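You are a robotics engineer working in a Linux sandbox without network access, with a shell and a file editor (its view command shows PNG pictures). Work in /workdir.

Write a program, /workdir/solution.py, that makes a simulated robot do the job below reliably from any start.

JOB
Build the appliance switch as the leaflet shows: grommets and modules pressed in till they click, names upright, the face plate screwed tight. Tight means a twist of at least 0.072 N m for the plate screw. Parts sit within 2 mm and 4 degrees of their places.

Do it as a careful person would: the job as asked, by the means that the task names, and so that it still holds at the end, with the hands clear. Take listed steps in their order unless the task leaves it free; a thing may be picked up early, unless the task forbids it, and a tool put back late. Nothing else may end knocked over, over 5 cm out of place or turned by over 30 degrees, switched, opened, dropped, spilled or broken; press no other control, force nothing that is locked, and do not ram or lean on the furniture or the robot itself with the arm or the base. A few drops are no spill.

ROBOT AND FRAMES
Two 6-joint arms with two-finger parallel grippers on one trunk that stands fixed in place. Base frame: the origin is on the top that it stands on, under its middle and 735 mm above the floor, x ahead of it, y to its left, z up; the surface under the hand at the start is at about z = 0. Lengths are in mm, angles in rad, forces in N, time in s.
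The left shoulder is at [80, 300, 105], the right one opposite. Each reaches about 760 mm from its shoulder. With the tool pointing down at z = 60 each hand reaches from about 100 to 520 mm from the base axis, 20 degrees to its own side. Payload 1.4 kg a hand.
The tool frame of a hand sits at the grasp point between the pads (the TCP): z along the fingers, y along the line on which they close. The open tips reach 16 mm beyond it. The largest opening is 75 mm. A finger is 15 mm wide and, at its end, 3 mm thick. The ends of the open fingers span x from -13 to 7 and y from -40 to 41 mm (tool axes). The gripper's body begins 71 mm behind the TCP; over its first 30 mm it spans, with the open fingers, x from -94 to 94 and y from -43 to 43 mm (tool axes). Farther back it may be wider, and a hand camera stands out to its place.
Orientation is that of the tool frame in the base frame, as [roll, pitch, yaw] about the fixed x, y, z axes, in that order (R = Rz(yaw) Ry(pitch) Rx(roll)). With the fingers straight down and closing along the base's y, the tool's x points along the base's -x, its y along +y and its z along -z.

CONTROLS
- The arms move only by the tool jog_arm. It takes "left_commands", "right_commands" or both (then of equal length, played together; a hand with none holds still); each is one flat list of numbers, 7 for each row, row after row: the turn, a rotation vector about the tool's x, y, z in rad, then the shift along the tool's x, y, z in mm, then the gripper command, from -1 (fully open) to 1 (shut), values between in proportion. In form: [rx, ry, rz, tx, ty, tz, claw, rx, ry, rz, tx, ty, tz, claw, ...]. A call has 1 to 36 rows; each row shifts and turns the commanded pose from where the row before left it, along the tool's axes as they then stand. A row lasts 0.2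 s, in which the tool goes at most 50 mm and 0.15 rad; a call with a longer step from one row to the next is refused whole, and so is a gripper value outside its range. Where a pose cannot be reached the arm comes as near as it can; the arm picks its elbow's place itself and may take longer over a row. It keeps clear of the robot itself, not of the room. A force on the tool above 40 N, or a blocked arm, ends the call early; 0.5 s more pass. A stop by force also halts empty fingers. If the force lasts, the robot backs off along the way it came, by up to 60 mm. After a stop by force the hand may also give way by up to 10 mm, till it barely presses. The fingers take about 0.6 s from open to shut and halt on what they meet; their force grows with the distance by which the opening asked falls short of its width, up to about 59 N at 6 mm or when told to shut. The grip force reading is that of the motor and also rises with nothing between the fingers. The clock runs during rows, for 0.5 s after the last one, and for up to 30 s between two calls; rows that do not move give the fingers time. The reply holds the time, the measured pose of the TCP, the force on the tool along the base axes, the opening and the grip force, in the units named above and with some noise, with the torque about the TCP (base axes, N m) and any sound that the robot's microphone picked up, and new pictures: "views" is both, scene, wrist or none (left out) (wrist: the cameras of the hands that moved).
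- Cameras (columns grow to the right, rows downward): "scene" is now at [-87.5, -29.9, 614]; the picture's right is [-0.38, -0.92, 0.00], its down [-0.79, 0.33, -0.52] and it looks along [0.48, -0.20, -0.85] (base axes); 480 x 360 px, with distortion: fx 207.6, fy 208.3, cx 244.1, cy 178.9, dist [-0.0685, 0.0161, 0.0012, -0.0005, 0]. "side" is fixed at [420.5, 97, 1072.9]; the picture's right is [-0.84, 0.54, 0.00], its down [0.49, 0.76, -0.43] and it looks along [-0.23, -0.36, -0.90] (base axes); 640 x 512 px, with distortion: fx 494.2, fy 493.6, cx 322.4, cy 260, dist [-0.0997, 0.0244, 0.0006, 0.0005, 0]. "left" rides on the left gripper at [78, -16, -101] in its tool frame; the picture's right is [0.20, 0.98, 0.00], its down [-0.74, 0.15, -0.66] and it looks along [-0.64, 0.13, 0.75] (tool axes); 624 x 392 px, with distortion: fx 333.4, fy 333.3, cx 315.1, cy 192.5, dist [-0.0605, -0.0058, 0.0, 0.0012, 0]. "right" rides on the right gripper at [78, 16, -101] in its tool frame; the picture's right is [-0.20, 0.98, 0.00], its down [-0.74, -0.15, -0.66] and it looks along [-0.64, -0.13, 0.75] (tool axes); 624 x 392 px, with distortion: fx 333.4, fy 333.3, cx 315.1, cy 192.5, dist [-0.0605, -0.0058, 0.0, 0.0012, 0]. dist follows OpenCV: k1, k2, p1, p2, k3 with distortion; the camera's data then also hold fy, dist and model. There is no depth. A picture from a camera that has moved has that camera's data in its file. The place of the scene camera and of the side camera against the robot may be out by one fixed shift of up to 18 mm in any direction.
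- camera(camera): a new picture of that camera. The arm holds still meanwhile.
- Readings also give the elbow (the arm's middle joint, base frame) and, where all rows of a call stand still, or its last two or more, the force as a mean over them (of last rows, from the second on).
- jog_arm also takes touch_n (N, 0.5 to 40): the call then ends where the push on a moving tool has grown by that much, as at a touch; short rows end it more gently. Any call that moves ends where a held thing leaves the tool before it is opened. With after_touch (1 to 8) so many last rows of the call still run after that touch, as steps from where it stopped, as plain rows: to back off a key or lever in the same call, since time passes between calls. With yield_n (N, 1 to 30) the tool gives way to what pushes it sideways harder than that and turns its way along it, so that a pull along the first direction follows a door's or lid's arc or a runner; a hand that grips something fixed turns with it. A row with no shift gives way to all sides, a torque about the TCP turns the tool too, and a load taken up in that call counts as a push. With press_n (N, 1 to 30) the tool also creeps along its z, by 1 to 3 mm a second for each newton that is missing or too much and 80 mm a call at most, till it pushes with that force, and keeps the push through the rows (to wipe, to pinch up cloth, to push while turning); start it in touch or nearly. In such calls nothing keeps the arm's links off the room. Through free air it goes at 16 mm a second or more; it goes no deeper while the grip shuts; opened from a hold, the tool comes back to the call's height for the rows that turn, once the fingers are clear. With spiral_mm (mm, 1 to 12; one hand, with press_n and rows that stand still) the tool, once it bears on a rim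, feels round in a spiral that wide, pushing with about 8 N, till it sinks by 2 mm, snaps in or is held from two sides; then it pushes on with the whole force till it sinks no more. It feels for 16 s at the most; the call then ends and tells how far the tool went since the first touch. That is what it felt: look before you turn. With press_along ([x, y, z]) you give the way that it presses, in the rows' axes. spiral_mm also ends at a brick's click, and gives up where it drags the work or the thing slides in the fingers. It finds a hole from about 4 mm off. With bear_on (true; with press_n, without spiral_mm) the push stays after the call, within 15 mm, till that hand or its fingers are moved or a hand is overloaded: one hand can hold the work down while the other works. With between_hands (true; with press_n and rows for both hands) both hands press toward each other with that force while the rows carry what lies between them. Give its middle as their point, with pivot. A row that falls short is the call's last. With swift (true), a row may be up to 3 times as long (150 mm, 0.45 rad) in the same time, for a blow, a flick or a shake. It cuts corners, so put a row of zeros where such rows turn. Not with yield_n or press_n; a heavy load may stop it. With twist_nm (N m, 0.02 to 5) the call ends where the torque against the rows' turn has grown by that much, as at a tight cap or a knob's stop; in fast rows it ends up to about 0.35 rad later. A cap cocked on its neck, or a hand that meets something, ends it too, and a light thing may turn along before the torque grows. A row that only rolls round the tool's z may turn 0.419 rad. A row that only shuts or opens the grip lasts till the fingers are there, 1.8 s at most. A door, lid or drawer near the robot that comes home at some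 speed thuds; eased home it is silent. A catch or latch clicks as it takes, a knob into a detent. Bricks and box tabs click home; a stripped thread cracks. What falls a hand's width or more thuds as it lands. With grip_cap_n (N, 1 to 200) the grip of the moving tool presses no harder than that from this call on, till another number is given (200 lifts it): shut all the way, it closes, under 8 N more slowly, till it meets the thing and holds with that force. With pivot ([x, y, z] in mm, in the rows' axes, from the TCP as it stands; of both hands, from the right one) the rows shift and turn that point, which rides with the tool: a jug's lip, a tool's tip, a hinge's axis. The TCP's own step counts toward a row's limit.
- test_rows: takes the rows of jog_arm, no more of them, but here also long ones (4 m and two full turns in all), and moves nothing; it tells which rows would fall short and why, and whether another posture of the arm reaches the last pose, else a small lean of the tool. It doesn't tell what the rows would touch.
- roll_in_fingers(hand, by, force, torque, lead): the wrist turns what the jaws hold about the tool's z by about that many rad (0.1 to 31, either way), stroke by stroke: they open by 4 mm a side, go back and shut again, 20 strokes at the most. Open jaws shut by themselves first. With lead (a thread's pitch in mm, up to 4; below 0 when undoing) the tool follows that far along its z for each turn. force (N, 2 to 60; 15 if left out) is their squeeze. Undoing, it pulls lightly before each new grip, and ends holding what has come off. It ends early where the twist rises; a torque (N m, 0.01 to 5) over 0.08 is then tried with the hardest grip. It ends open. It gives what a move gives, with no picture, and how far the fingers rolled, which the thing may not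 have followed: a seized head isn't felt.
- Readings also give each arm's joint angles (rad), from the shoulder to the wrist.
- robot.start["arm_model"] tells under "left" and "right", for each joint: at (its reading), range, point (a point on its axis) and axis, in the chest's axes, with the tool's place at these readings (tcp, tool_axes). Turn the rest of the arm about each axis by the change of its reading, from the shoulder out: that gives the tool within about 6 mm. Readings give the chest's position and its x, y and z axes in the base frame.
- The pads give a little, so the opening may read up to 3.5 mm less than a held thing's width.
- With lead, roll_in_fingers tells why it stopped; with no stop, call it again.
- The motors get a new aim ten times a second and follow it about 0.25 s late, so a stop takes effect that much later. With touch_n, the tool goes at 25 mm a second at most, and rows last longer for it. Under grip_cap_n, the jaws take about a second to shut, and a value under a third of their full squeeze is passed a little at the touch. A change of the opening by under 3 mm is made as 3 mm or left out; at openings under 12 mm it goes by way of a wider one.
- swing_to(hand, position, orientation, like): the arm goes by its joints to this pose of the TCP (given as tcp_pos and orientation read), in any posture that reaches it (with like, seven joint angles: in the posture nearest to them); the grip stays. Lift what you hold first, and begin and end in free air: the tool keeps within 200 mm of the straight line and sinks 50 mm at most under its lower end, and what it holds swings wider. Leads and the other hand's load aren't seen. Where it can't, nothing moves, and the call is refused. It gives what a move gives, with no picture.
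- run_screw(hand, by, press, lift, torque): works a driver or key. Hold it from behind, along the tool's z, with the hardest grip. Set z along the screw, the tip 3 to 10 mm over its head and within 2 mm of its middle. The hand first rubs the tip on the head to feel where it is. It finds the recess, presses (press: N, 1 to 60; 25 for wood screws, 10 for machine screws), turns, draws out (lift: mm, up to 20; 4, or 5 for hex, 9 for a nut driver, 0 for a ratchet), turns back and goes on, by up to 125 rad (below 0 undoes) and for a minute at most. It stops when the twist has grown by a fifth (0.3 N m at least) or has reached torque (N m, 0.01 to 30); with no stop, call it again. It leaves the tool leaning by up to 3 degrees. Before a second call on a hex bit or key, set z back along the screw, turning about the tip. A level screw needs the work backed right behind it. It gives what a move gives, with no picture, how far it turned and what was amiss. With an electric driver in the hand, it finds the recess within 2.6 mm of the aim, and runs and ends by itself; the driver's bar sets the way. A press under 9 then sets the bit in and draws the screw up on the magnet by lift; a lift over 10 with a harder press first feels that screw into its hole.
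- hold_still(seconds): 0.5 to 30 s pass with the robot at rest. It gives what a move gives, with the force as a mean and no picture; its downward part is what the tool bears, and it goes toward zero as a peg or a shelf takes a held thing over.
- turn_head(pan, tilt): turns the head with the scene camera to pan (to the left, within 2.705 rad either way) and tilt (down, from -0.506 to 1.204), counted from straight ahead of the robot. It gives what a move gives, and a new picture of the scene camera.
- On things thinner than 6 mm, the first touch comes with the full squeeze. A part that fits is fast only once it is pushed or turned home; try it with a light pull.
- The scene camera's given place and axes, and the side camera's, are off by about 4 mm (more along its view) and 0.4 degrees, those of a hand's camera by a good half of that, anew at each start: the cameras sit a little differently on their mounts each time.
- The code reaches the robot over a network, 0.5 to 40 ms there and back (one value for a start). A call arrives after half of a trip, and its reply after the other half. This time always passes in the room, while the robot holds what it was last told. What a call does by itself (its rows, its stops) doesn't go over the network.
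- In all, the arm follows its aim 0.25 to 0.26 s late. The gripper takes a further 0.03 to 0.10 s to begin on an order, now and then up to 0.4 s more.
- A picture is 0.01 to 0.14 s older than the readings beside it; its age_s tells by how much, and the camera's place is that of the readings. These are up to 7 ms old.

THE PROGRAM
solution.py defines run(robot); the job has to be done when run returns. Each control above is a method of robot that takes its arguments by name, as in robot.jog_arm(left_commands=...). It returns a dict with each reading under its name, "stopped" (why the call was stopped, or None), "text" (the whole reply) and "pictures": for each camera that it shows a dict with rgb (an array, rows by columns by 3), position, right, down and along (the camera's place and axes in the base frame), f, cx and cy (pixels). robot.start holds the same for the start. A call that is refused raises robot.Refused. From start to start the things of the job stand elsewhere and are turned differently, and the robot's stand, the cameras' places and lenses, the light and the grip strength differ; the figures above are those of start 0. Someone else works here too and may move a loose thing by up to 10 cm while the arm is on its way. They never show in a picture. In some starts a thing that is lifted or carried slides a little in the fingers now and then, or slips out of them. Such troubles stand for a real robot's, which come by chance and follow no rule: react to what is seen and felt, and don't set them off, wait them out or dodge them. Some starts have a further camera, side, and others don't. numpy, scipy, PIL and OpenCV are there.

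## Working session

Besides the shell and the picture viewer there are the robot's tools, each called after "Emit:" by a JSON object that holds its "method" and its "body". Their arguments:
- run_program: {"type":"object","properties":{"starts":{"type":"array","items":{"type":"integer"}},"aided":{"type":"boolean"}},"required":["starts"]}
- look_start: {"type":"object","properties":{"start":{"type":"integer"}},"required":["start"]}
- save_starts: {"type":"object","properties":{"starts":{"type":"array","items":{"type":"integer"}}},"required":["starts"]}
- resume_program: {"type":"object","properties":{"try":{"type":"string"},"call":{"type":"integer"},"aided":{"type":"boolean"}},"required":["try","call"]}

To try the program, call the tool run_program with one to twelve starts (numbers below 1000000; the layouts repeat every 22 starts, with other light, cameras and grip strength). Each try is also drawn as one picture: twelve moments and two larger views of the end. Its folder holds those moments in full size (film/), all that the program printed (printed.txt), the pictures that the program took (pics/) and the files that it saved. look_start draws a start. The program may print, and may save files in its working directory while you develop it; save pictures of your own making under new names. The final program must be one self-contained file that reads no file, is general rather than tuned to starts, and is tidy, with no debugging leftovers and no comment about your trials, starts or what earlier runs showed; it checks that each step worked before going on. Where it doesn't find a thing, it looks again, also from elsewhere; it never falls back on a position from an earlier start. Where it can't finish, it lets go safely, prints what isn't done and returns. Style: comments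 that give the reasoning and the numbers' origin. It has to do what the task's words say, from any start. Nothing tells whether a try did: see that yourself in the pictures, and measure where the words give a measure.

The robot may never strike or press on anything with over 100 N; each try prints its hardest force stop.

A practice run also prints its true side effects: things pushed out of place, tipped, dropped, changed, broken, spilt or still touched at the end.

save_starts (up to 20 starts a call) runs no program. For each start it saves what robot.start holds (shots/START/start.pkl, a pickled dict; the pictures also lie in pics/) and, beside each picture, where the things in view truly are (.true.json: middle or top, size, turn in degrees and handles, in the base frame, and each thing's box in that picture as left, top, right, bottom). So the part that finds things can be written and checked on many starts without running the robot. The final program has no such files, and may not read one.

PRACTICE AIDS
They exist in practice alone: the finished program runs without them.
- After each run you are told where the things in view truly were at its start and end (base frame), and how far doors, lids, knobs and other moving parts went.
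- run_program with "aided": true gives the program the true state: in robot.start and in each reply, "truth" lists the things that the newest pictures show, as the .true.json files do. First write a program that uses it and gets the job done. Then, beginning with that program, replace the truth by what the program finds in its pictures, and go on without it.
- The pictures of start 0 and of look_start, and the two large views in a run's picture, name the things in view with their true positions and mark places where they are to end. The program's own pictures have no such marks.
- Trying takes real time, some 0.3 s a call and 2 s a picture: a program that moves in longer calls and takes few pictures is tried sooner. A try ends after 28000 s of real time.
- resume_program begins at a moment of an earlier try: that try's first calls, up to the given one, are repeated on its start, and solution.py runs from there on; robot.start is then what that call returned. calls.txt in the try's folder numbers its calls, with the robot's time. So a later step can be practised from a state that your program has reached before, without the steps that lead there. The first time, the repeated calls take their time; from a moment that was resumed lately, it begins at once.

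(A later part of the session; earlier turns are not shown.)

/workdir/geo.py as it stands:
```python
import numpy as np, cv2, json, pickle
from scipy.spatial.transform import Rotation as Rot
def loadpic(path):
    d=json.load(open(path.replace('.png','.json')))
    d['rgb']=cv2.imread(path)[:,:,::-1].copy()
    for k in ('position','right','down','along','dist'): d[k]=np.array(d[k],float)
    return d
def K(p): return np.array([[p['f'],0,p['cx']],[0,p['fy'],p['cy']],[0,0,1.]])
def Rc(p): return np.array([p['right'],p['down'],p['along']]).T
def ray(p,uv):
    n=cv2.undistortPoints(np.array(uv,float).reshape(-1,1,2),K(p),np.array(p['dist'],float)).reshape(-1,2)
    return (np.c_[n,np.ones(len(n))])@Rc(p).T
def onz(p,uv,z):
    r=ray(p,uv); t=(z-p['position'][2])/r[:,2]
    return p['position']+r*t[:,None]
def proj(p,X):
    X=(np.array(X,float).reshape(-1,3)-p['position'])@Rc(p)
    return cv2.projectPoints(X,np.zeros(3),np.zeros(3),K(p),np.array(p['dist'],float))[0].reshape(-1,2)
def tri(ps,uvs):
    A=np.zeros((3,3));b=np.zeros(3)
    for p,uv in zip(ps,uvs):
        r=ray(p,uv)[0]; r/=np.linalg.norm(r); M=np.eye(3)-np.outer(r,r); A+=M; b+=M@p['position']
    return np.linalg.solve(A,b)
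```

```bash
cd /workdir; cat src/g_build.py; cat dev.py dev2.py
```

```text
# ---------------------------------------------------------------------------------------------
# The job
# ---------------------------------------------------------------------------------------------

class Step:
    """A part and its seat in the box's frame; entry is the height at which it starts to go in.

    Parts are held with the camera looking along their -y, so for a part that is alike either way
    round the seat's yaw says from which side the hand comes.
    """

    def __init__(self, title, kind, seat, entry, name=None):
        self.title, self.kind, self.seat, self.entry, self.name = title, kind, seat, entry, name


def leaflet_steps():
    """The leaflet's steps up to the screws."""
    # The fingers slope outward on the side away from the camera: that side faces the box's middle.
    steps = [Step(f"{side} grommet", GROMMETS, flat(*hole, FLOOR - FLANGE[0], yaw), FLOOR)
             for side, hole, yaw in zip(("left", "right"), HOLES, (0, np.pi))]
    steps += [Step(f"{side} yoke", YOKES, flat(x, 0, LEDGE, np.pi), RIM - 1)
              for side, x in zip(("top", "bottom"), ROWS)]
    # A row is filled toward the camera, so that no neighbour hides the next window.
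    top = LEDGE + THICK
    for x, names in zip(ROWS, np.reshape(list(COLOURS), (2, 4)).tolist()):
        steps += [Step(f"{name} module", MODULES, flat(x, y, top - BEZEL[0]), top, name)
                  for y, name in zip(WINDOWS[::-1], names[::-1])]
    return steps + [Step("face plate", PLATES, flat(0, 0, RIM, np.pi), RIM + THICK)]


SCREW_SLOTS = (20, -20)     # y of the screws in their block
SCREW_FOOT = 11             # the height of their feet there
SCREW_PROUD = 5             # how far a head stands over the plate before it is turned
PITCH = 0.8                 # of an M5 thread
TWIST = 0.08                # N m: the 0.072 asked for, and a margin


class Builder:
    def __init__(self, robot):
        self.arm = Arm(robot, "right")
        self.eye = Eye(self.arm)
        self.table = Table(self.eye)
        self.built = BOX            # the box and what is in it, in the box's frame
        self.held = None            # the held part's pose in the tool's frame
        self.slots = list(SCREW_SLOTS)

    def prepare(self):
        self.arm.anchor()
        self.eye.calibrate()
        self.table.survey()

    def persist(self, title, attempt, tries=8):
        """Tries a step until it has worked. Each try starts from what is seen and felt then."""
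        for _ in range(tries):
            try:
                return attempt()
            except Failed as trouble:
                print(f"{title}: {trouble}")
                self.rise()
        raise Failed(f"{title}: given up")

    def rise(self, height=105):
        arm = self.arm
        if arm.tool[2, 3] < height - 5:
            arm.move(arm.leaned(moved(arm.tool, z=12)), pace=10, learn=False)
            arm.move(arm.leaned(at_height(arm.tool, max(height, arm.tool[2, 3]))))

    def holds(self, kind):
        """The pads give, so a held part reads up to 3.5 mm narrower than it is."""
        return self.arm.claw == 1 and -3.6 < self.arm.opening - kind.width < 1.5

    # ----- taking parts -----

    def plan_grasp(self, thing):
        """The plainest way to take a thing that is in reach and clear of everything else.

        Turns the thing's frame so that the camera looks along its y. Gives the tool's pose in that
        frame and the opening with which to come.
        """
        arm, kind = self.arm, thing.kind
        blocks = [(self.eye.box @ B, half) for B, half in self.built.blocks]
        blocks += [block for block in self.table.obstacles() if not np.allclose(block[0], thing.block()[0])]
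        bearing = np.arctan2(*(thing.pose[:2, 3] - arm.axis)[::-1])
        tips = max(kind.tips, 2 - thing.pose[2, 3])
        sides = (-1, 1) if kind is MODULES else (-1,)
        # A lean across the pads tips the part as they shut, which a screw in its hole won't do.
        cants = (0,) if kind is SCREWS else (0, -0.08, 0.08, -0.16, 0.16)
        options = []
        for k, side, lean, cant, room in itertools.product(range(kind.turns), sides, np.arange(-1, 7) / 10,
                                                           cants, (7, 4.5)):
            T = thing.pose @ flat(yaw=2 * np.pi * k / kind.turns)
            hold = hand_at(0, 0, tips, side * np.pi / 2, lean) @ pose(rotation=turn([cant, 0, 0]))
            cost = (abs(wrap(yaw_of(T) + side * np.pi / 2 - bearing)) + 3 * (side > 0)
                    + 4 * abs(lean - 0.3 * (kind is SCREWS)) + 15 * abs(cant) + 0.4 * (7 - room))
            options.append((cost, T, hold @ pose((0, 0, -TIPS)), kind.width + 2 * room))
        best = (-np.inf,)
        for cost, T, hold, opening in sorted(options, key=lambda option: option[0]):
            if -cost < best[0]:
                break
            if arm.joints_for(T @ hold, margin=0.035) is None:
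                continue
            way, points = arm.way_out(T @ hold, 105), hand_points(opening)
            way += [pose((a[:3, 3] + b[:3, 3]) / 2, b[:3, :3]) for a, b in zip(way, way[1:])]
            room = clearance(np.vstack([apply(tool, points) for tool in way]), blocks)
            # A move ends up to 3 mm off, so each millimetre less than that weighs heavily.
            best = max(best, (min(room - 3.5, 0) - cost, T, hold, opening), key=lambda option: option[0])
        if len(best) == 1:
            raise Failed(f"the {kind.name} is out of reach")
        _, thing.pose, hold, opening = best
        return hold, opening

    def shut_on(self, thing):
        """Grips, and works out how the part lies then: flat pads square it and centre it."""
        arm, kind = self.arm, thing.kind
        arm.grip(0)
        if not self.holds(kind):
            opening = arm.opening
            arm.grip(kind.width + 10)
            raise Failed(f"the fingers shut to {opening} mm, which is no {kind.name}")
        held = inverse(arm.tool) @ thing.pose
        pinch = apply(held, (0, 0, kind.tips + 4)) * [1, 0, 1]
        held[:3, :3] = turn(np.cross(held[:3, 0], [0, np.sign(held[1, 0]), 0])) @ held[:3, :3]
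        self.held = pose(pinch, held[:3, :3]) @ pose((0, 0, -kind.tips - 4))

    def pick(self, step):
        """Comes down in stages and looks again at each, since the part may be moved meanwhile."""
        arm, table, kind = self.arm, self.table, step.kind
        thing = table.find(kind, step.name)
        hold, opening = self.plan_grasp(thing)
        arm.ask(opening)
        arm.travel(moved(thing.pose @ hold, z=45))
        view = self.eye.look()
        table.confirm(thing, view, 30 if kind in FLAT else 15)
        if kind in SMALL:
            table.scan(view, SMALL)
        hold, opening = self.plan_grasp(thing)
        arm.ask(opening)
        over = arm.leaned(moved(thing.pose @ hold, z=kind.size[2] - kind.tips + 8))
        if np.linalg.norm(gap(over, arm.tool)[3:]) > 0.5:
            arm.travel(over)
        else:
            arm.move(over)
        table.confirm(thing, self.eye.look(), 6)
        if kind is MODULES and table.choose(kind, step.name) is not thing:
            raise Failed("from close by, the module has another colour")
        grasp = arm.leaned(thing.pose @ hold)
        arm.move(at_height(grasp, (grasp[2, 3] + over[2, 3]) / 2), grasp, pace=15)
        arm.level(grasp[2, 3])
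        table.confirm(thing, self.eye.look(), 3)
        table.forget(thing)
        self.shut_on(thing)
        arm.move(arm.leaned(moved(grasp, z=30)), pace=20)
        self.see_held(kind, self.eye.look(), 0)

    def see_held(self, kind, view, ignore=1.2):
        """Finds the part in the fingers, where it may have slid. Less than ignore mm is noise."""
        guess = self.arm.tool @ self.held
        fits = [Fit(view, kind.shape, moved(guess, z=-slid), [2, 2, 1, 0.03, 0.03, 0.05], (8, 6, 4, 3, 2))
                for slid in (0, 4, 8)]
        fit = max(fits, key=lambda fit: fit.match + 0.05 * (fit is fits[0]))
        if not self.holds(kind) or fit.match < 0.65:
            raise Failed(f"the {kind.name} does not show in the fingers as it was taken")
        if np.linalg.norm(gap(fit.pose, guess) * [1, 1, 1, 30, 30, 30]) > ignore:
            self.held = inverse(self.arm.tool) @ fit.pose
        return Shape((kind.shape, fit.pose))

    # ----- putting them in -----

    def see_box(self, view, front=None, shape=None):
        """The box's pose as this view has it. Close up that beats the calibration by a millimetre."""
        fit = Fit(view, shape or self.built, self.eye.box, [1.5] * 3 + [0.006] * 3, front=front)
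        if fit.match < 0.55:
            raise Failed("the box is not where it was")
        return fit.pose

    def line_up(self, aim, above, within=0.45):
        """Settles the held part over its entry, looking again until that changes nothing.

        aim takes a view and gives the part's pose at the entry.
        """
        for round_ in range(4):
            entry, before = aim(self.eye.look()), self.arm.aim
            self.arm.settle(entry @ inverse(self.held), self.held[:3, 3], within, above, afresh=round_ == 0)
            if self.arm.aim is before:
                break
        return entry

    def enter(self, entry, depth):
        """Lowers the held part through its entry. If it stands on the rim, it is rubbed round."""
        arm, foot = self.arm, self.held[:3, 3]

        def height():
            return (arm.tool @ self.held)[2, 3] - entry[2, 3]

        arm.sink(height() + depth, foot)
        if height() > -2.5:
            arm.sink(3, foot)
        if height() > -2.5:
            pressed = arm.q + arm.sag + arm.lag_for([0, 0, -3], foot)
            arm.send([pressed + arm.lag_for([*heading(k * np.pi / 3) * (1 + k / 9), 0], foot) for k in range(18)]
                     + [pressed])
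        if height() > -2.5:
            raise Failed("it stands on the rim")

    def press(self, seated, forces):
        """Pushes harder and harder, straight down, until there is a click."""
        arm, foot = self.arm, self.held[:3, 3]
        for force in forces:
            if "snap" in arm.heard:
                break
            q = arm.joints_for(at_height(seated, arm.tool[2, 3]), arm.q)
            arm.ramp(q + arm.sag + arm.lag_for([0, 0, -force], foot), 3)
        arm.ramp(arm.q + arm.sag, 3)

    def let_go(self, opening):
        self.held = None
        self.arm.grip(opening)
        self.rise(110)

    def insert(self, step):
        arm, kind = self.arm, step.kind
        over = at_height(self.eye.box @ step.seat, step.entry + 14) @ inverse(self.held)
        arm.travel(over, 85 + kind.tips + TIPS + (10 if kind in FLAT else 0))

        def aim(view):
            box = self.see_box(view, self.see_held(kind, view))
            return box @ at_height(step.seat, step.entry)

        entry = self.line_up(aim, 8)
        arm.heard = ""
        if kind is PLATES:
            # The fingertips would stand on the modules, so the plate is let go just over them.
            arm.sink(arm.tool[2, 3] - TIPS - entry[2, 3] - 1, self.held[:3, 3])
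            return self.let_go(kind.width + 3)
        self.enter(entry, 4.5)
        # From here on the part is not to be pulled: the box would come up with it.
        try:
            seated = moved(entry, z=step.seat[2, 3] - step.entry) @ inverse(self.held)
            arm.move(seated, pace=8, learn=False)
            self.press(seated, range(11, 40, 4) if kind.clicks else [5])
        finally:
            self.let_go(kind.width + 6)

    def inspect(self, step):
        """Checks that the part sits in its place, and that it has clicked if it should."""
        view, kind = self.eye.look(), step.kind
        box = self.see_box(view, Shape((kind.shape, self.eye.box @ step.seat)))
        fit = Fit(view, kind.shape, box @ step.seat, [2, 2, 3, 0.03, 0.03, 0.05], front=Shape((self.built, box)))
        off = gap(fit.pose, box @ step.seat)
        if fit.match < 0.65 or np.linalg.norm(off[:2]) > 2.2 or off[2] > 2.8 or abs(off[3:]).max() > 0.06:
            raise Failed(f"it does not sit in its place (match {fit.match:.2f}, off by {off.round(2)})")
        if kind.clicks and "snap" not in self.arm.heard:
            raise Failed("it has not clicked")

    def fit_part(self, step):
        def attempt():
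            if self.held is None or not self.holds(step.kind):
                self.held = None
                self.arm.anchor()
                self.pick(step)
            self.insert(step)
            self.inspect(step)

        self.persist(step.title, attempt)
        self.built = Shape((self.built, np.eye(4)), (step.kind.shape, step.seat))
        if step.name:
            self.table.names.remove(step.name)

    # ----- the screws -----

    def pick_screw(self):
        arm, table = self.arm, self.table
        block = table.find(BLOCKS)
        block.pose = flat(*block.pose[:3, 3], wrap(yaw_of(block.pose), np.pi))
        screw = Thing(SCREWS, block.pose @ pose((0, self.slots[0], SCREW_FOOT)))
        hold, opening = self.plan_grasp(screw)
        slot = inverse(block.pose) @ screw.pose
        arm.ask(opening)
        arm.travel(moved(screw.pose @ hold, z=40))
        table.confirm(block, self.eye.look(), 15)
        arm.move(arm.leaned(moved(block.pose @ slot @ hold, z=14)))
        table.confirm(block, self.eye.look(), 6)
        grasp = block.pose @ slot @ hold
        arm.settle(grasp, (0, 0, TIPS), 0.6, 10)
        arm.level(grasp[2, 3], 0.6)
        table.confirm(block, self.eye.look(), 3)
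        screw.pose = block.pose @ slot
        self.shut_on(screw)
        self.slots.pop(0)
        arm.sink(-14)
        arm.move(arm.leaned(moved(grasp, z=40)), pace=15)

    def see_hole(self, view, post):
        """The mouth of the plate's hole over a post."""
        plate = Fit(view, PLATE, self.eye.box @ pose((0, 0, RIM)), [1.5] * 3 + [0.006] * 3)
        if plate.match < 0.55:
            raise Failed("the face plate is not where it was")
        return apply(plate.pose, (0, post, THICK))

    def set_screw(self, post):
        """Stands a screw in its hole."""
        arm = self.arm
        if self.held is None or not self.holds(SCREWS):
            self.held = None
            arm.anchor()
            self.pick_screw()
        yaw = yaw_of(self.eye.box) + np.pi / 2 - 0.2
        arm.travel(flat(*apply(self.eye.box, (0, post, RIM + THICK + 12)), yaw) @ inverse(self.held), 120)

        def aim(view):
            if not self.holds(SCREWS):
                raise Failed("the screw is not in the fingers")
            return flat(*self.see_hole(view, post), yaw)

        entry = self.line_up(aim, 5, 0.3)
        self.enter(entry, 3.5)
        try:
            seated = moved(entry, z=-8) @ inverse(self.held)
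            arm.move(seated, pace=6, learn=False)
            self.press(seated, [4])
        finally:
            self.let_go(20)

    def tighten(self, post):
        """Turns a screw in by its head, stroke by stroke, until the twist is reached."""
        arm = self.arm
        arm.anchor()
        arm.ask(17)
        hole = apply(self.eye.box, (0, post, RIM + THICK))
        bearing = np.arctan2(*(hole[:2] - arm.axis)[::-1])
        first, last = bearing + 1.35, bearing - 1.45        # as much as goes into one call
        arm.travel(hand_at(*hole[:2], 110, bearing))
        hole = self.see_hole(self.eye.look(), post)

        def over(yaw, height):
            return hand_at(*hole[:2], hole[2] + TIPS + height, yaw)

        # The head is only 4 mm high, so the plate's height is taken by touch.
        arm.move(over(first, 12))
        arm.settle(over(first, 0), (0, 0, TIPS), 0.7, 11)
        arm.level(over(first, 2)[2, 3])
        arm.sink(4)
        arm.ramp(arm.q + arm.sag + arm.lag_for([0, 0, -4]), 3)
        arm.ramp(arm.q + arm.sag, 2)
        touch = arm.tool[2, 3] - TIPS - hole[2]
        if abs(touch) > 4:
            raise Failed("the fingertips do not meet the plate beside the screw")
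        hole[2] += touch
        stops, proud = 0, SCREW_PROUD
        for _ in range(26):
            height = max(proud - 2, 0.7)
            # The wrist is led into the stroke's direction first, or its friction would count as twist.
            arm.move(over(first + 0.2, height + 1.5), over(first, height + 1))
            arm.level(over(first, height)[2, 3], 0.5)
            arm.grip(0)
            try:
                if not self.holds(SCREWS):
                    raise Failed(f"the fingers shut to {arm.opening} mm, which is no screw's head")
                if stops == 2:
                    # A last stroke in which the pads slip leaves all the twist that they can give.
                    return arm.move(over(first - 1.2, height), pace=20, learn=False)
                arm.move(over(last, height - 0.3), learn=False, twist_nm=TWIST)
                stops, proud = 0, proud - PITCH * (first - last) / (2 * np.pi)
            except Failed as trouble:
                if "torque" in str(trouble):
                    stops, proud = stops + 1, 0
                elif "left the tool" not in str(trouble):
                    raise
            finally:
                arm.grip(17)
        raise Failed("the twist does not rise")

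    def withdraw(self):
        self.rise(120)
        self.arm.ask(75)
        self.arm.travel(hand_at(*(self.arm.axis + 280 * heading(-1.1)), 140, -1.1), 120)


def run(robot):
    builder = Builder(robot)
    jobs = [("finding the things", builder.prepare)]
    jobs += [(step.title, partial(builder.fit_part, step)) for step in leaflet_steps()]
    for verb, action in (("setting", builder.set_screw), ("tightening", builder.tighten)):
        for side, post in zip(("left", "right"), POSTS):
            title = f"{verb} the {side} screw"
            jobs.append((title, partial(builder.persist, title, partial(action, post), 4)))
    try:
        while jobs:
            jobs[0][1]()
            jobs.pop(0)
        print("The switch is built.")
    except (Failed, robot.Refused) as trouble:
        print(f"Stopped: {trouble}. Not done: {', '.join(title for title, _ in jobs)}.")
    builder.withdraw()


# ---- development wrapper
import pickle,time,traceback,builtins,sys,os
np.set_printoptions(suppress=True,precision=2,linewidth=200)
LOG=[];VIEWS=[];MOVES=[]
class Rec:
    def __init__(s,r): s._r=r; s.start=r.start; s.Refused=r.Refused; s.n=0; s.npic={}
    def __getattr__(s,name):
        f=getattr(s._r,name)
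        def call(**kw):
            s.n+=1; rep=f(**kw)
            for k in rep.get('pictures',{}): s.npic[k]=s.npic.get(k,0)+1
            LOG.append((name,{k:v for k,v in kw.items() if 'commands' not in k},{k:v for k,v in rep.items() if k not in('pictures','text')})); return rep
        return call
_look=Eye.look
def look(s,*a,**k):
    v=_look(s,*a,**k); v.n=len(VIEWS)
    VIEWS.append(dict(side=s.arm.side,call=s.arm.robot.n,k=s.arm.robot.npic[s.arm.side],camera=v.camera,tool=s.arm.tool,q=s.arm.q,opening=s.arm.opening,box=s.box)); return v
Eye.look=look
_send=Arm.send
def send(s,aims,**k):
    q0=s.q; a0=s.aim
    try: _send(s,aims,**k)
    finally: MOVES.append((s.robot.n,q0,a0,s.aim,s.q,s.sag.copy(),len(aims)))
Arm.send=send
def s6(d): return (np.asarray(d)*[1,1,1,1e3,1e3,1e3]).round(1)
T0=time.time()
def note(*a):
    t=next((r['time'] for n,k,r in LOG[::-1] if 'time' in r),0)
    NOTES.write(f'[{len(LOG)} v{len(VIEWS)-1} {t:.0f}s] '+' '.join(f'{x:.2f}' if isinstance(x,float) else str(x) for x in a)+'\n'); NOTES.flush()
_run=run
def run(robot):
    global NOTES
    NOTES=open('notes.txt','w')
    try: _run(Rec(robot))
    except Exception: print(traceback.format_exc()[-1500:]); note(traceback.format_exc())
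    finally: pickle.dump(dict(log=LOG,views=VIEWS,moves=MOVES,real=(T0,time.time()),start={k:v for k,v in robot.start.items() if k!='pictures'}),open('log.pkl','wb'))

# ---- tracing
def things(name=''):
    t=next((r['truth'] for n,k,r in LOG[::-1] if r.get('truth')),[]); t=t['things'] if isinstance(t,dict) else t
    return [x for x in t if name in x['name']]
def trace(cls,name,fmt=None):
    f=getattr(cls,name)
    def g(s,*a,**k):
        try: r=f(s,*a,**k)
        except Failed as e:
            if not getattr(e,'told',0): note('  !!',name,str(e)[:150]); e.told=1
            raise
        if fmt:
            m=fmt(s,r,*a,**k)
            if m is not None: note(' ',name,*m)
        return r
    setattr(cls,name,g)
FITS=[]
_fi=Fit.__init__
def fi(s,view,shape,guess,*a,**k): _fi(s,view,shape,guess,*a,**k); s.guess=guess; FITS.append(s); del FITS[:-8]
Fit.__init__=fi
def fs(f): return (f'{f.match:.2f}/{f.shown:.1f}',s6(gap(f.pose,f.guess)))
def bestfit(n): return fs(max(FITS[-n:],key=lambda f:f.match))
trace(Table,'confirm',lambda s,r,t,v,rad:(t.kind.name,*bestfit(2),t.colours[-1] if t.colours else ''))
trace(Table,'survey',lambda s,r:[f'\n      {t.kind.name} {t.pose[:3,3].round()} {np.degrees(yaw_of(t.pose)):.0f} m{t.match:.2f} {t.colour() if t.colours else ""}' for t in s.things])
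trace(Eye,'calibrate',lambda s,r:('off',s.arm.offsets*1e3,'box',s6(to_step(s.box)),'mount',s6(to_step(inverse(MOUNT)@s.mount)),len(s.sightings)))
_cl=clearance
trace(Builder,'plan_grasp',lambda s,r,t:(t.pose[:3,3].round(),'yaw %.0f'%np.degrees(wrap(yaw_of(t.pose@r[0])+np.pi)),'z',(r[0][:3,2]).round(2),'open',r[1],'room %.1f'%clearance(apply(t.pose@r[0],hand_points(r[1])),[b for b in s.table.obstacles() if not np.allclose(b[0][:3,3],t.block()[0][:3,3])])))
trace(Builder,'shut_on',lambda s,r,t:(s.arm.opening,s.arm.reply['right_grip_force'],'held',s.held[:3,3].round(1)))
trace(Builder,'see_held',lambda s,r,*a:(*[f'{f.match:.2f}' for f in FITS[-3:]],s6(gap(max(FITS[-3:],key=lambda f:f.match+.05*(f is FITS[-3])).pose,FITS[-3].guess)),s.arm.opening))
trace(Builder,'see_box',lambda s,r,*a,**k:fs(FITS[-1]))
trace(Builder,'see_hole',lambda s,r,*a,**k:fs(FITS[-1]))
trace(Builder,'line_up',lambda s,r,*a:(s6(gap(s.arm.tool@s.held,r)),))
trace(Builder,'enter',lambda s,r,e,d:(s6(gap(s.arm.tool@s.held,e)),))
trace(Builder,'press',lambda s,r,S,f:(s6(gap(s.arm.tool,S)),s.arm.heard,'F',max(x[2]['right_ft_force'][2] for x in LOG[-4:] if 'right_ft_force' in x[2])))
trace(Builder,'inspect',lambda s,r,st:fs(FITS[-1]))
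trace(Arm,'play',lambda s,r,*a,**k:('heard',s.reply['heard']) if s.reply.get('heard','snap')!='snap' else ('stroke',s.opening,s.reply['right_grip_force'],'lag %.0f'%((s.aim-s.q-s.sag)[5]*1e3),s.tool[:3,3].round(1)) if 'twist_nm' in k else None)
for n in('pick','insert','pick_screw','tighten'): trace(Builder,n,lambda s,r,*a:('done',))
_persist=Builder.persist
STATES={}
def persist(s,title,*a,**k):
    def strip(t): return (t.kind.name,{k:v for k,v in t.__dict__.items() if k!='kind'})
    STATES[title]=pickle.dumps(dict(call=s.arm.robot.n+RESUME.get('call',0),arm={k:v for k,v in s.arm.__dict__.items() if k in('offsets','sag','claw','aim','ring')},eye={k:v for k,v in s.eye.__dict__.items() if k!='arm'},things=[strip(t) for t in s.table.things],names=s.table.names,built=s.built.__dict__,b={k:v for k,v in s.__dict__.items() if k not in('arm','eye','table','built')}))
    pickle.dump(STATES,open('states.pkl','wb')); note('==',title,'call',s.arm.robot.n+RESUME.get('call',0)); return _persist(s,title,*a,**k)
Builder.persist=persist
RESUME={}
if os.path.exists('/workdir/resume.txt'):
    _d,_title,_last=(open('/workdir/resume.txt').read().strip().split('|')+[''])[:3]
    RESUME=pickle.loads(pickle.load(open(f'/workdir/runs/{_d}/states.pkl','rb'))[_title])
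    def prepare(s):
        s.arm.__dict__.update(RESUME['arm']); s.eye.__dict__.update(RESUME['eye']); s.__dict__.update(RESUME['b']); s.table.names=RESUME['names']; s.built=Shape(); s.built.__dict__.update(RESUME['built'])
        K={k.name:k for k in globals().values() if isinstance(k,Kind)}
        for k,d in RESUME['things']: t=Thing(K[k],None); t.__dict__.update(d); s.table.things.append(t)
    Builder.prepare=prepare; GO=[0]; _fp=Builder.fit_part; _ps=Builder.persist
    def live(title):
        if title==_title: GO[0]=1
        r=GO[0]==1
        return r
    def fit_part(s,step):
        if live(step.title): _fp(s,step)
    def persist2(s,title,*a,**k):
        if live(title):
            _ps(s,title,*a,**k)
            if title==_last: GO[0]=2
    Builder.fit_part=fit_part; Builder.persist=persist2
```

```bash
cd /workdir; cat lib.py t13.py; cat t11.py; ls runs | tail -20; ls
```

```text
import glob as _g
for _f in sorted(_g.glob('/workdir/src/[a-z]_*.py')): exec(compile(open(_f).read(),_f,'exec'))
import pickle,time,json
np.set_printoptions(suppress=True,precision=2,linewidth=200)
def draw(view,shape,T,sc=2,im=None,col=(0,255,0),front=None):
    if im is None:
        im=(view.image[:,:,::-1]*255).astype(np.uint8).copy(); im[view.free==0]=im[view.free==0]//2+np.array([60,0,0],np.uint8)
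        im=cv2.resize(im,None,fx=sc,fy=sc,interpolation=cv2.INTER_CUBIC)
    if shape is None: return im
    i=view.visible(shape,T,front)
    a=view.project(apply(T,shape.points[i]+shape.along[i]*.3));b=view.project(apply(T,shape.points[i]-shape.along[i]*.3))
    for p,q in zip(a,b): cv2.line(im,tuple((((p+.5)*sc-.5)*16).astype(int)),tuple((((q+.5)*sc-.5)*16).astype(int)),col,1,cv2.LINE_AA,4)
    return im
def tile(ims,cols,fn):
    ims=list(ims)
    h=max(i.shape[0] for i in ims); w=max(i.shape[1] for i in ims)
    ims=[cv2.copyMakeBorder(i,0,h-i.shape[0],0,w-i.shape[1],0) for i in ims]
    while len(ims)%cols: ims.append(ims[0]*0)
    cv2.imwrite(fn,np.vstack([np.hstack(ims[r:r+cols]) for r in range(0,len(ims),cols)]))
class Fake:
    def __init__(s,start): s.start=start; s.pic=start['pictures']['right']
    def camera(s,camera): return {'pictures':{'right':s.pic}}
import glob,os
from geo import loadpic
class Run:
    def __init__(s,d):
        s.d=d if '/' in d else sorted(glob.glob(f'/workdir/runs/{d}*'))[-1]; s.__dict__.update(pickle.load(open(s.d+'/log.pkl','rb')))
    def file(s,n):
        v=s.views[n]; fs=[f for f in sorted(glob.glob(f"{s.d}/pics/*_{v['side']}.png"),key=lambda f:int(os.path.basename(f).split('_')[0])) ]
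        return fs[v['k']-1+len(fs)-max(w['k'] for w in s.views if w['side']==v['side'])]
    def view(s,n):
        d=s.views[n]; v=View(loadpic(s.file(n)),d['camera']); v.q=d['q']; v.tool=d['tool']; v.opening=d['opening']; v.box=d['box']
        for h in hand_hulls(d['opening']): v.cover(apply(d['tool'],h))
        return v
def bundle(obs,mk,d,free,rounds=(3,2,2,1.5)):
    """obs: list of [view, guess, spread, front]; mk(d)->Shape"""
    d=dict(d); Ts=[o[1] for o in obs]
    for reach in rounds:
        sh=mk(d); ms=[]
        for o,T in zip(obs,Ts):
            i=o[0].visible(sh,T,o[3]); ms.append((i,*o[0].edges(apply(T,sh.points[i]),sh.along[i]@T[:3,:3].T,reach)))
        for it in range(3):
            sh=mk(d); shs=[mk({**d,k:d[k]+.01}) for k in free]; nf=len(free); N=nf+6*len(obs); A=1e-3*np.eye(N); b=np.zeros(N); rs=[]
            for k,(o,T,(i,n,m,c)) in enumerate(zip(obs,Ts,ms)):
                f=lambda T,P:((o[0].project(apply(T,P[i]))-m)*n).sum(1)
                r=f(T,sh.points); J=np.zeros((len(r),nf+6)); ix=np.r_[:nf,nf+6*k:nf+6*k+6]
                for a,s2 in enumerate(shs): J[:,a]=(f(T,s2.points)-r)/.01
                for a,e in enumerate([.01]*3+[1e-4]*3): J[:,nf+a]=(f(T@from_step(np.eye(6)[a]*e),sh.points)-r)/e
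                w=np.clip((c-.015)/.08,0,1)/(1+(r/(.2*reach))**2)/.16; A[np.ix_(ix,ix)]+=J.T@(J*w[:,None]); b[ix]+=J.T@(w*r); rs.append((i,r))
                p=1/np.square(o[2]); A[ix[nf:],ix[nf:]]+=p; b[ix[nf:]]+=p*to_step(inverse(o[1])@T)
            x=-np.linalg.solve(A,b)
            for a,k in enumerate(free): d[k]+=x[a]
            Ts=[T@from_step(x[nf+6*k:nf+6*k+6]) for k,T in enumerate(Ts)]
    print({k:round(float(d[k]),2) for k in free},'median miss',np.median(abs(np.concatenate([r for i,r in rs]))).round(2))
    return d,Ts
def sheet(obs,Ts,sh,fn,sc,size,cols,n):
    ims=[]
    for o,T in list(zip(obs,Ts))[::max(1,len(obs)//n)][:n]:
        im=draw(o[0],sh,T,sc,front=o[3]); c=o[0].project(apply(T,sh.points)).mean(0)*sc; ims.append(cv2.getRectSubPix(im,size,(round(c[0]),round(c[1]))))
    tile(ims,cols,fn)
def s6(d): return (np.asarray(d)*[1,1,1,1e3,1e3,1e3]).round(1)
from lib import *
import sys
def truth_at(r,n):
    c=r.views[n]['call']; t=r.log[c-1][2].get('truth') or []
    return t['things'] if isinstance(t,dict) else t
NM={'oven':'oven','hob':'hob','hood':'hood','boiling':'tap','fridge':'fridge','freezer':'freezer','dishwasher':'dishes','wine':'wine'}
if __name__=='__main__':
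  out=[]
  for d in sorted(glob.glob('runs/024_start*'))+sorted(glob.glob('runs/023_start*')):
    r=Run(d)
    for n in range(8,min(len(r.views),125)):
        tt=[x for x in truth_at(r,n) if 'switch module' in x['name'] and x['foot_top_z'][0]<2]
        if not tt or (n>17 and n%2): continue
        v=r.view(n); sh=v.box@inverse(flat(355,-295))
        for x in tt:
            T=sh@flat(*x['centre'][:2],0,np.radians(x['yaw']+90))
            px=v.project(apply(T,(0,0,28)))
            if not v.is_free(px[None])[0]: continue
            if np.linalg.norm(v.camera[:3,3]-T[:3,3])>420: continue
            f=MODULES.fit(v,T)
            if f.match<.8 or f.shown<.6: continue
            c=rocker_colour(v,f.pose)
            if c is None: continue
            high=BEZEL[1]
            faces=[np.median(v.colours(apply(f.pose,[(xx+dx,y,high+z) for dx in(-1.5,1.5) for y in(-5,0,5)])),0) for xx,z in((-9,1.5),(1,3))]
            ends=[v.colours(apply(f.pose,[(xx,y,high) for y in range(-9,10,3)])) for xx in(-16.5,17)]
            out.append((d,n,NM[x['name'].split()[0]],c,faces,ends,np.linalg.norm(v.camera[:3,3]-T[:3,3])))
    print(d,len(out),flush=True)
  pickle.dump(out,open('col.pkl','wb'))
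from lib import *
from t9 import truth,NAMES
for n in range(11):
    r=Run(f'runs/023_start{n}'); st=pickle.load(open(f'shots/{n}/start.pkl','rb')); b=Builder(Fake(st)); b.eye.box=r.views[-1]['box']; B=flat(355,-295)@inverse(b.eye.box); t0=time.time()
    for k in range(8,14): b.table.scan(r.view(k),SMALL+WOODEN)
    for k in (14,15): b.table.scan(r.view(k),FLAT)
    t1=time.time(); out=[]; tr=truth(n)
    for name in COLOURS:
        t=b.table.choose(MODULES,name); x=[x for x in tr if NAMES.get(x['name'].split()[0])==name][0]
        out.append(f'{name} none' if t is None else f'{unlike(t.colour(),name):.2f}' if np.linalg.norm((B@t.pose)[:2,3]-x['centre'][:2])<8 else f'{name} WRONG')
    print(n,[len(b.table.all(k)) for k in SMALL+FLAT+WOODEN],out,[(B@t.pose)[:2,3].round().tolist() for t in b.table.all(STANDS)],f'{t1-t0:.0f}s')
    out=[]
    for t in b.table.things+[Thing(SCREWS,k.pose@pose((0,y,11))) for k in b.table.all(BLOCKS) for y in (20,-20)]:
        if t.kind in WOODEN: continue
        h,o=b.plan_grasp(t); room=clearance(apply(t.pose@h,hand_points(o)),[k for k in b.table.obstacles() if not np.allclose(k[0][:3,3],t.block()[0][:3,3])])
        if abs(h[2,2])<.999 or room<5 or o<t.kind.width+13: out.append(f'{t.kind.name[:4]} y{np.degrees(wrap(yaw_of(t.pose@h)+np.pi)):.0f} {h[:2,2].round(2)} o{o-t.kind.width:.0f} r{room:.1f}')
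    print('    ',out,f'{time.time()-t1:.0f}s')
023_start0
023_start1
023_start10
023_start2
023_start3
023_start4
023_start5
023_start6
023_start7
023_start8
023_start9
024_start11
024_start12
024_start13
024_start14
024_start15
024_start16
024_start17
024_start18
025_start0
D1.pkl
an1.py
an2.py
an3.py
an4.py
an5.py
an6.py
an7.py
an8.py
ba0.py
boxfit.py
cal0.pkl
col.pkl
crop.py
dev.py
dev2.py
ex1.py
ex10.py
ex11.py
ex2.py
ex3.py
ex4.py
ex5.py
ex6.py
ex7.py
ex8.py
ex9.py
ex_lib.py
excal.py
flex.pkl
geo.py
grom.pkl
held.pkl
kin.py
lib.py
mk.sh
mont.py
pics
runs
sh.py
shots
solution.py
src
start0
summ.py
t1.py
t10.py
t11.py
t12.py
t13.py
t14.py
t15.py
t16.py
t17.py
t18.py
t2.py
t3.py
t4.py
t5.py
t6.py
t7.py
t8.py
t9.py
v
vis0.py
```

```bash
cd /workdir; cat > t19.py <<'E'
from lib import *
import collections
out=pickle.load(open('col.pkl','rb'))
names=list(COLOURS)
def unlike2(colour,name):
    true=np.array(COLOURS[name])
    gloss,shade=np.meshgrid(np.arange(-0.2,0.7,0.05),np.arange(0.55,1.16,0.05))
    seen=(true+gloss[...,None]*(1-true))*shade[...,None]
    return (np.linalg.norm(seen-colour,axis=2)+0.2*abs(gloss)+0.2*abs(shade-1)).min()
for U in (unlike,unlike2):
    C=collections.Counter(); own=collections.defaultdict(list)
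    for d,n,name,c,faces,ends,dist in out:
        u=[U(c,k) for k in names]; C[name,names[int(np.argmin(u))]]+=1; own[name].append(u[names.index(name)])
    print(U.__name__,{k:v for k,v in C.items() if k[0]!=k[1]},len(out))
    print({k:np.percentile(v,[50,90,100]).round(2).tolist() for k,v in own.items()})
# per run: margin between own cost and best other, median over sightings (survey only and all)
for lim in (18,999):
  worst=[]
  for d in sorted({o[0] for o in out}):
    for name in names:
        cs=[o[3] for o in out if o[0]==d and o[2]==name and o[1]<lim]
        if not cs: continue
        u=np.array([[unlike2(c,k) for k in names] for c in cs]); m=np.median(u,0); i=names.index(name)
        o=np.delete(m,i); worst.append((round(o.min()-m[i],2),d[5:],name,names[np.argsort(m+np.eye(8)[i]*9)[0]],len(cs),round(m[i],2)))
  print(sorted(worst)[:12])
E
python3 t19.py
```

```text
unlike {('tap', 'hob'): 3, ('freezer', 'hood'): 4, ('hob', 'tap'): 2, ('wine', 'freezer'): 1, ('wine', 'hood'): 1, ('hob', 'oven'): 1} 418
{'hood': [0.05, 0.09, 0.11], 'tap': [0.1, 0.16, 0.4], 'dishes': [0.06, 0.09, 0.18], 'oven': [0.09, 0.14, 0.17], 'freezer': [0.04, 0.07, 0.2], 'hob': [0.13, 0.19, 0.27], 'fridge': [0.07, 0.1, 0.11], 'wine': [0.04, 0.11, 0.15]}
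unlike2 {('freezer', 'hood'): 4, ('hob', 'tap'): 7, ('wine', 'hood'): 1} 418
{'hood': [0.04, 0.07, 0.08], 'tap': [0.05, 0.08, 0.15], 'dishes': [0.05, 0.07, 0.14], 'oven': [0.06, 0.07, 0.1], 'freezer': [0.03, 0.06, 0.17], 'hob': [0.1, 0.16, 0.25], 'fridge': [0.04, 0.05, 0.06], 'wine': [0.04, 0.09, 0.11]}
[(np.float64(0.02), '024_start16', 'hob', 'tap', 3, np.float64(0.13)), (np.float64(0.03), '024_start15', 'wine', 'hood', 2, np.float64(0.1)), (np.float64(0.06), '024_start14', 'hood', 'freezer', 1, np.float64(0.07)), (np.float64(0.07), '024_start16', 'hood', 'freezer', 1, np.float64(0.08)), (np.float64(0.08), '024_start11', 'hood', 'freezer', 5, np.float64(0.04)), (np.float64(0.08), '024_start12', 'hob', 'tap', 2, np.float64(0.11)), (np.float64(0.08), '024_start17', 'freezer', 'hood', 2, np.float64(0.04)), (np.float64(0.08), '024_start18', 'hood', 'freezer', 3, np.float64(0.03)), (np.float64(0.09), '024_start12', 'hood', 'freezer', 2, np.float64(0.04)), (np.float64(0.09), '024_start12', 'wine', 'hood', 4, np.float64(0.06)), (np.float64(0.09), '024_start17', 'oven', 'hob', 1, np.float64(0.09)), (np.float64(0.1), '024_start11', 'dishes', 'hood', 3, np.float64(0.07))]
[(np.float64(-0.0), '024_start16', 'hob', 'tap', 11, np.float64(0.13)), (np.float64(0.04), '024_start15', 'wine', 'hood', 3, np.float64(0.1)), (np.float64(0.06), '024_start14', 'hood', 'freezer', 6, np.float64(0.07)), (np.float64(0.06), '024_start15', 'freezer', 'hood', 8, np.float64(0.05)), (np.float64(0.07), '024_start11', 'hood', 'freezer', 16, np.float64(0.04)), (np.float64(0.07), '024_start16', 'hood', 'freezer', 7, np.float64(0.06)), (np.float64(0.08), '024_start12', 'hob', 'tap', 2, np.float64(0.11)), (np.float64(0.08), '024_start18', 'hood', 'freezer', 3, np.float64(0.03)), (np.float64(0.09), '024_start12',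 'hood', 'freezer', 2, np.float64(0.04)), (np.float64(0.09), '024_start17', 'oven', 'hob', 1, np.float64(0.09)), (np.float64(0.09), '024_start17', 'wine', 'hood', 3, np.float64(0.08)), (np.float64(0.1), '024_start13', 'hood', 'freezer', 1, np.float64(0.02))]
```

```bash
cd /workdir; cat > t20.py <<'E'
from lib import *
import collections
out=pickle.load(open('col.pkl','rb'))
names=list(COLOURS)
for d,n,name,c,faces,ends,dist in out:
    if '024_start16' in d and name in('hob','tap') and n<40: print(n,name,c,faces[0],faces[1],np.percentile(np.vstack(ends),75,axis=0))
for name in names: print(name,np.median([o[3] for o in out if o[2]==name and np.vstack(o[5]).max()<.97],0),np.median([o[3] for o in out if o[2]==name and np.median(np.vstack(o[5]))>.97],0))
E
python3 t20.py
```

```text
8 hob [0.92 0.51 0.27] [0.82 0.44 0.22] [0.82 0.44 0.22] [0.89 0.85 0.81]
8 tap [0.97 0.82 0.26] [0.85 0.7  0.21] [0.85 0.71 0.22] [0.88 0.85 0.8 ]
9 hob [0.81 0.58 0.27] [0.88 0.47 0.23] [0.7  0.36 0.15] [0.87 0.61 0.57]
12 hob [0.8  0.78 0.5 ] [0.91 0.51 0.29] [0.73 0.44 0.25] [0.92 0.56 0.5 ]
13 tap [0.8  0.66 0.17] [0.7  0.56 0.19] [0.64 0.5  0.12] [0.8  0.77 0.72]
14 tap [0.95 0.79 0.21] [0.92 0.76 0.22] [0.92 0.76 0.19] [0.98 0.95 0.92]
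22 tap [0.92 0.8  0.34] [0.85 0.71 0.29] [0.76 0.63 0.25] [0.83 0.79 0.75]
24 tap [0.96 0.84 0.32] [0.88 0.73 0.28] [0.86 0.71 0.25] [0.89 0.85 0.8 ]
28 hob [0.93 0.52 0.27] [0.82 0.44 0.23] [0.82 0.44 0.22] [0.88 0.85 0.81]
28 tap [0.96 0.82 0.26] [0.84 0.7  0.21] [0.85 0.7  0.22] [0.88 0.85 0.81]
oven [0.76 0.27 0.25] [0.76 0.3  0.28]
hob [0.92 0.54 0.28] nan
hood [0.59 0.6  0.61] [0.66 0.61 0.63]
tap [0.94 0.79 0.22] [0.99 0.82 0.22]
fridge [0.28 0.39 0.66] nan
freezer [0.23 0.22 0.22] [0.35 0.32 0.3 ]
dishes [0.34 0.56 0.37] [0.37 0.56 0.35]
wine [0.43 0.33 0.55] [0.53 0.41 0.62]
numpy/_core/fromnumeric.py:3860: RuntimeWarning: Mean of empty slice.
  return _methods._mean(a, axis=axis, dtype=dtype,
numpy/_core/_methods.py:144: RuntimeWarning: invalid value encountered in scalar divide
  ret = ret.dtype.type(ret / rcount)
```

```bash
cd /workdir; cat > t20.py <<'E'
from lib import *
import collections
out=pickle.load(open('col.pkl','rb'))
names=list(COLOURS)
REF={"oven": (0.74, 0.24, 0.22), "hob": (0.91, 0.5, 0.23), "hood": (0.58, 0.58, 0.59),
           "tap": (0.93, 0.78, 0.22), "fridge": (0.26, 0.37, 0.64), "freezer": (0.2, 0.2, 0.2),
           "dishes": (0.31, 0.54, 0.34), "wine": (0.42, 0.31, 0.54)}
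def U(colour,name):
    true=np.array(REF[name])
    gloss,shade=np.meshgrid(np.arange(-0.15,0.7,0.05),np.arange(0.55,1.16,0.05))
    seen=(true+gloss[...,None]*(1-true))*shade[...,None]
    return (np.linalg.norm(seen-colour,axis=2)+0.2*abs(gloss)+0.2*abs(shade-1)).min()
def w1(b): return np.percentile(b,75,axis=0)
def w2(b): return b[np.argsort(b.min(1))[-3:]].mean(0)
def w3(b): return np.percentile(b.max(1),75)*np.ones(3)*.97
def w4(b): w=w1(b); return np.maximum(w,.9*w.max())
for W in(w1,w2,w3,w4):
    C=collections.Counter(); own=collections.defaultdict(list); cs=collections.defaultdict(list)
    for d,n,name,c,faces,ends,dist in out:
        c=min(faces,key=np.sum)/W(np.vstack(ends))
        u=[U(c,k) for k in names]; C[name,names[int(np.argmin(u))]]+=1; own[name].append(u[names.index(name)]); cs[d,name].append((n,u))
    print(W.__name__,{k:v for k,v in C.items() if k[0]!=k[1]})
    print('  ',{k:np.percentile(v,[50,100]).round(2).tolist() for k,v in own.items()})
    worst=[]
    for (d,name),l in cs.items():
        u=[x[1] for x in l if x[0]<18]
        if not u: continue
        m=np.median(u,0); i=names.index(name); worst.append((round(float(np.delete(m,i).min()-m[i]),2),d[9:],name,names[np.argsort(m+np.eye(8)[i]*9)[0]],len(u)))
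    print('  ',sorted(worst)[:6])
E
python3 t20.py
```

```text
w1 {('freezer', 'hood'): 4, ('hob', 'tap'): 4, ('dishes', 'hood'): 1, ('wine', 'hood'): 1}
   {'hood': [0.02, 0.06], 'tap': [0.04, 0.15], 'dishes': [0.04, 0.14], 'oven': [0.04, 0.07], 'freezer': [0.03, 0.17], 'hob': [0.09, 0.25], 'fridge': [0.02, 0.06], 'wine': [0.03, 0.11]}
   [(0.02, 'start15', 'wine', 'hood', 2), (0.05, 'start16', 'hob', 'tap', 3), (0.08, 'start14', 'hood', 'freezer', 1), (0.09, 'start16', 'hood', 'freezer', 1), (0.09, 'start18', 'hood', 'freezer', 3), (0.1, 'start11', 'dishes', 'hood', 3)]
w2 {('freezer', 'hood'): 3, ('wine', 'hood'): 1}
   {'hood': [0.02, 0.06], 'tap': [0.04, 0.16], 'dishes': [0.04, 0.08], 'oven': [0.03, 0.08], 'freezer': [0.03, 0.14], 'hob': [0.04, 0.39], 'fridge': [0.02, 0.07], 'wine': [0.03, 0.1]}
   [(0.02, 'start15', 'wine', 'hood', 2), (0.09, 'start11', 'hood', 'freezer', 5), (0.09, 'start14', 'hood', 'freezer', 1), (0.09, 'start18', 'hood', 'freezer', 3), (0.1, 'start11', 'dishes', 'hood', 3), (0.1, 'start16', 'hood', 'freezer', 1)]
w3 {('freezer', 'hood'): 1, ('wine', 'hood'): 5, ('wine', 'freezer'): 1, ('fridge', 'wine'): 1}
   {'hood': [0.09, 0.11], 'tap': [0.06, 0.16], 'dishes': [0.06, 0.18], 'oven': [0.04, 0.09], 'freezer': [0.04, 0.15], 'hob': [0.06, 0.08], 'fridge': [0.04, 0.13], 'wine': [0.08, 0.16]}
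   [(-0.04, 'start15', 'wine', 'hood', 2), (0.06, 'start14', 'wine', 'freezer', 3), (0.07, 'start11', 'fridge', 'wine', 3), (0.07, 'start12', 'wine', 'hood', 4), (0.07, 'start13', 'hood', 'freezer', 1), (0.07, 'start18', 'hood', 'freezer', 3)]
w4 {('freezer', 'hood'): 2, ('wine', 'freezer'): 1, ('wine', 'hood'): 3}
   {'hood': [0.05, 0.07], 'tap': [0.04, 0.16], 'dishes': [0.04, 0.14], 'oven': [0.04, 0.07], 'freezer': [0.03, 0.17], 'hob': [0.04, 0.09], 'fridge': [0.03, 0.1], 'wine': [0.05, 0.12]}
   [(0.0, 'start15', 'wine', 'hood', 2), (0.08, 'start11', 'hood', 'freezer', 5), (0.08, 'start18', 'hood', 'freezer', 3), (0.09, 'start13', 'hood', 'freezer', 1), (0.09, 'start14', 'hood', 'freezer', 1), (0.09, 'start14', 'wine', 'hood', 3)]
```

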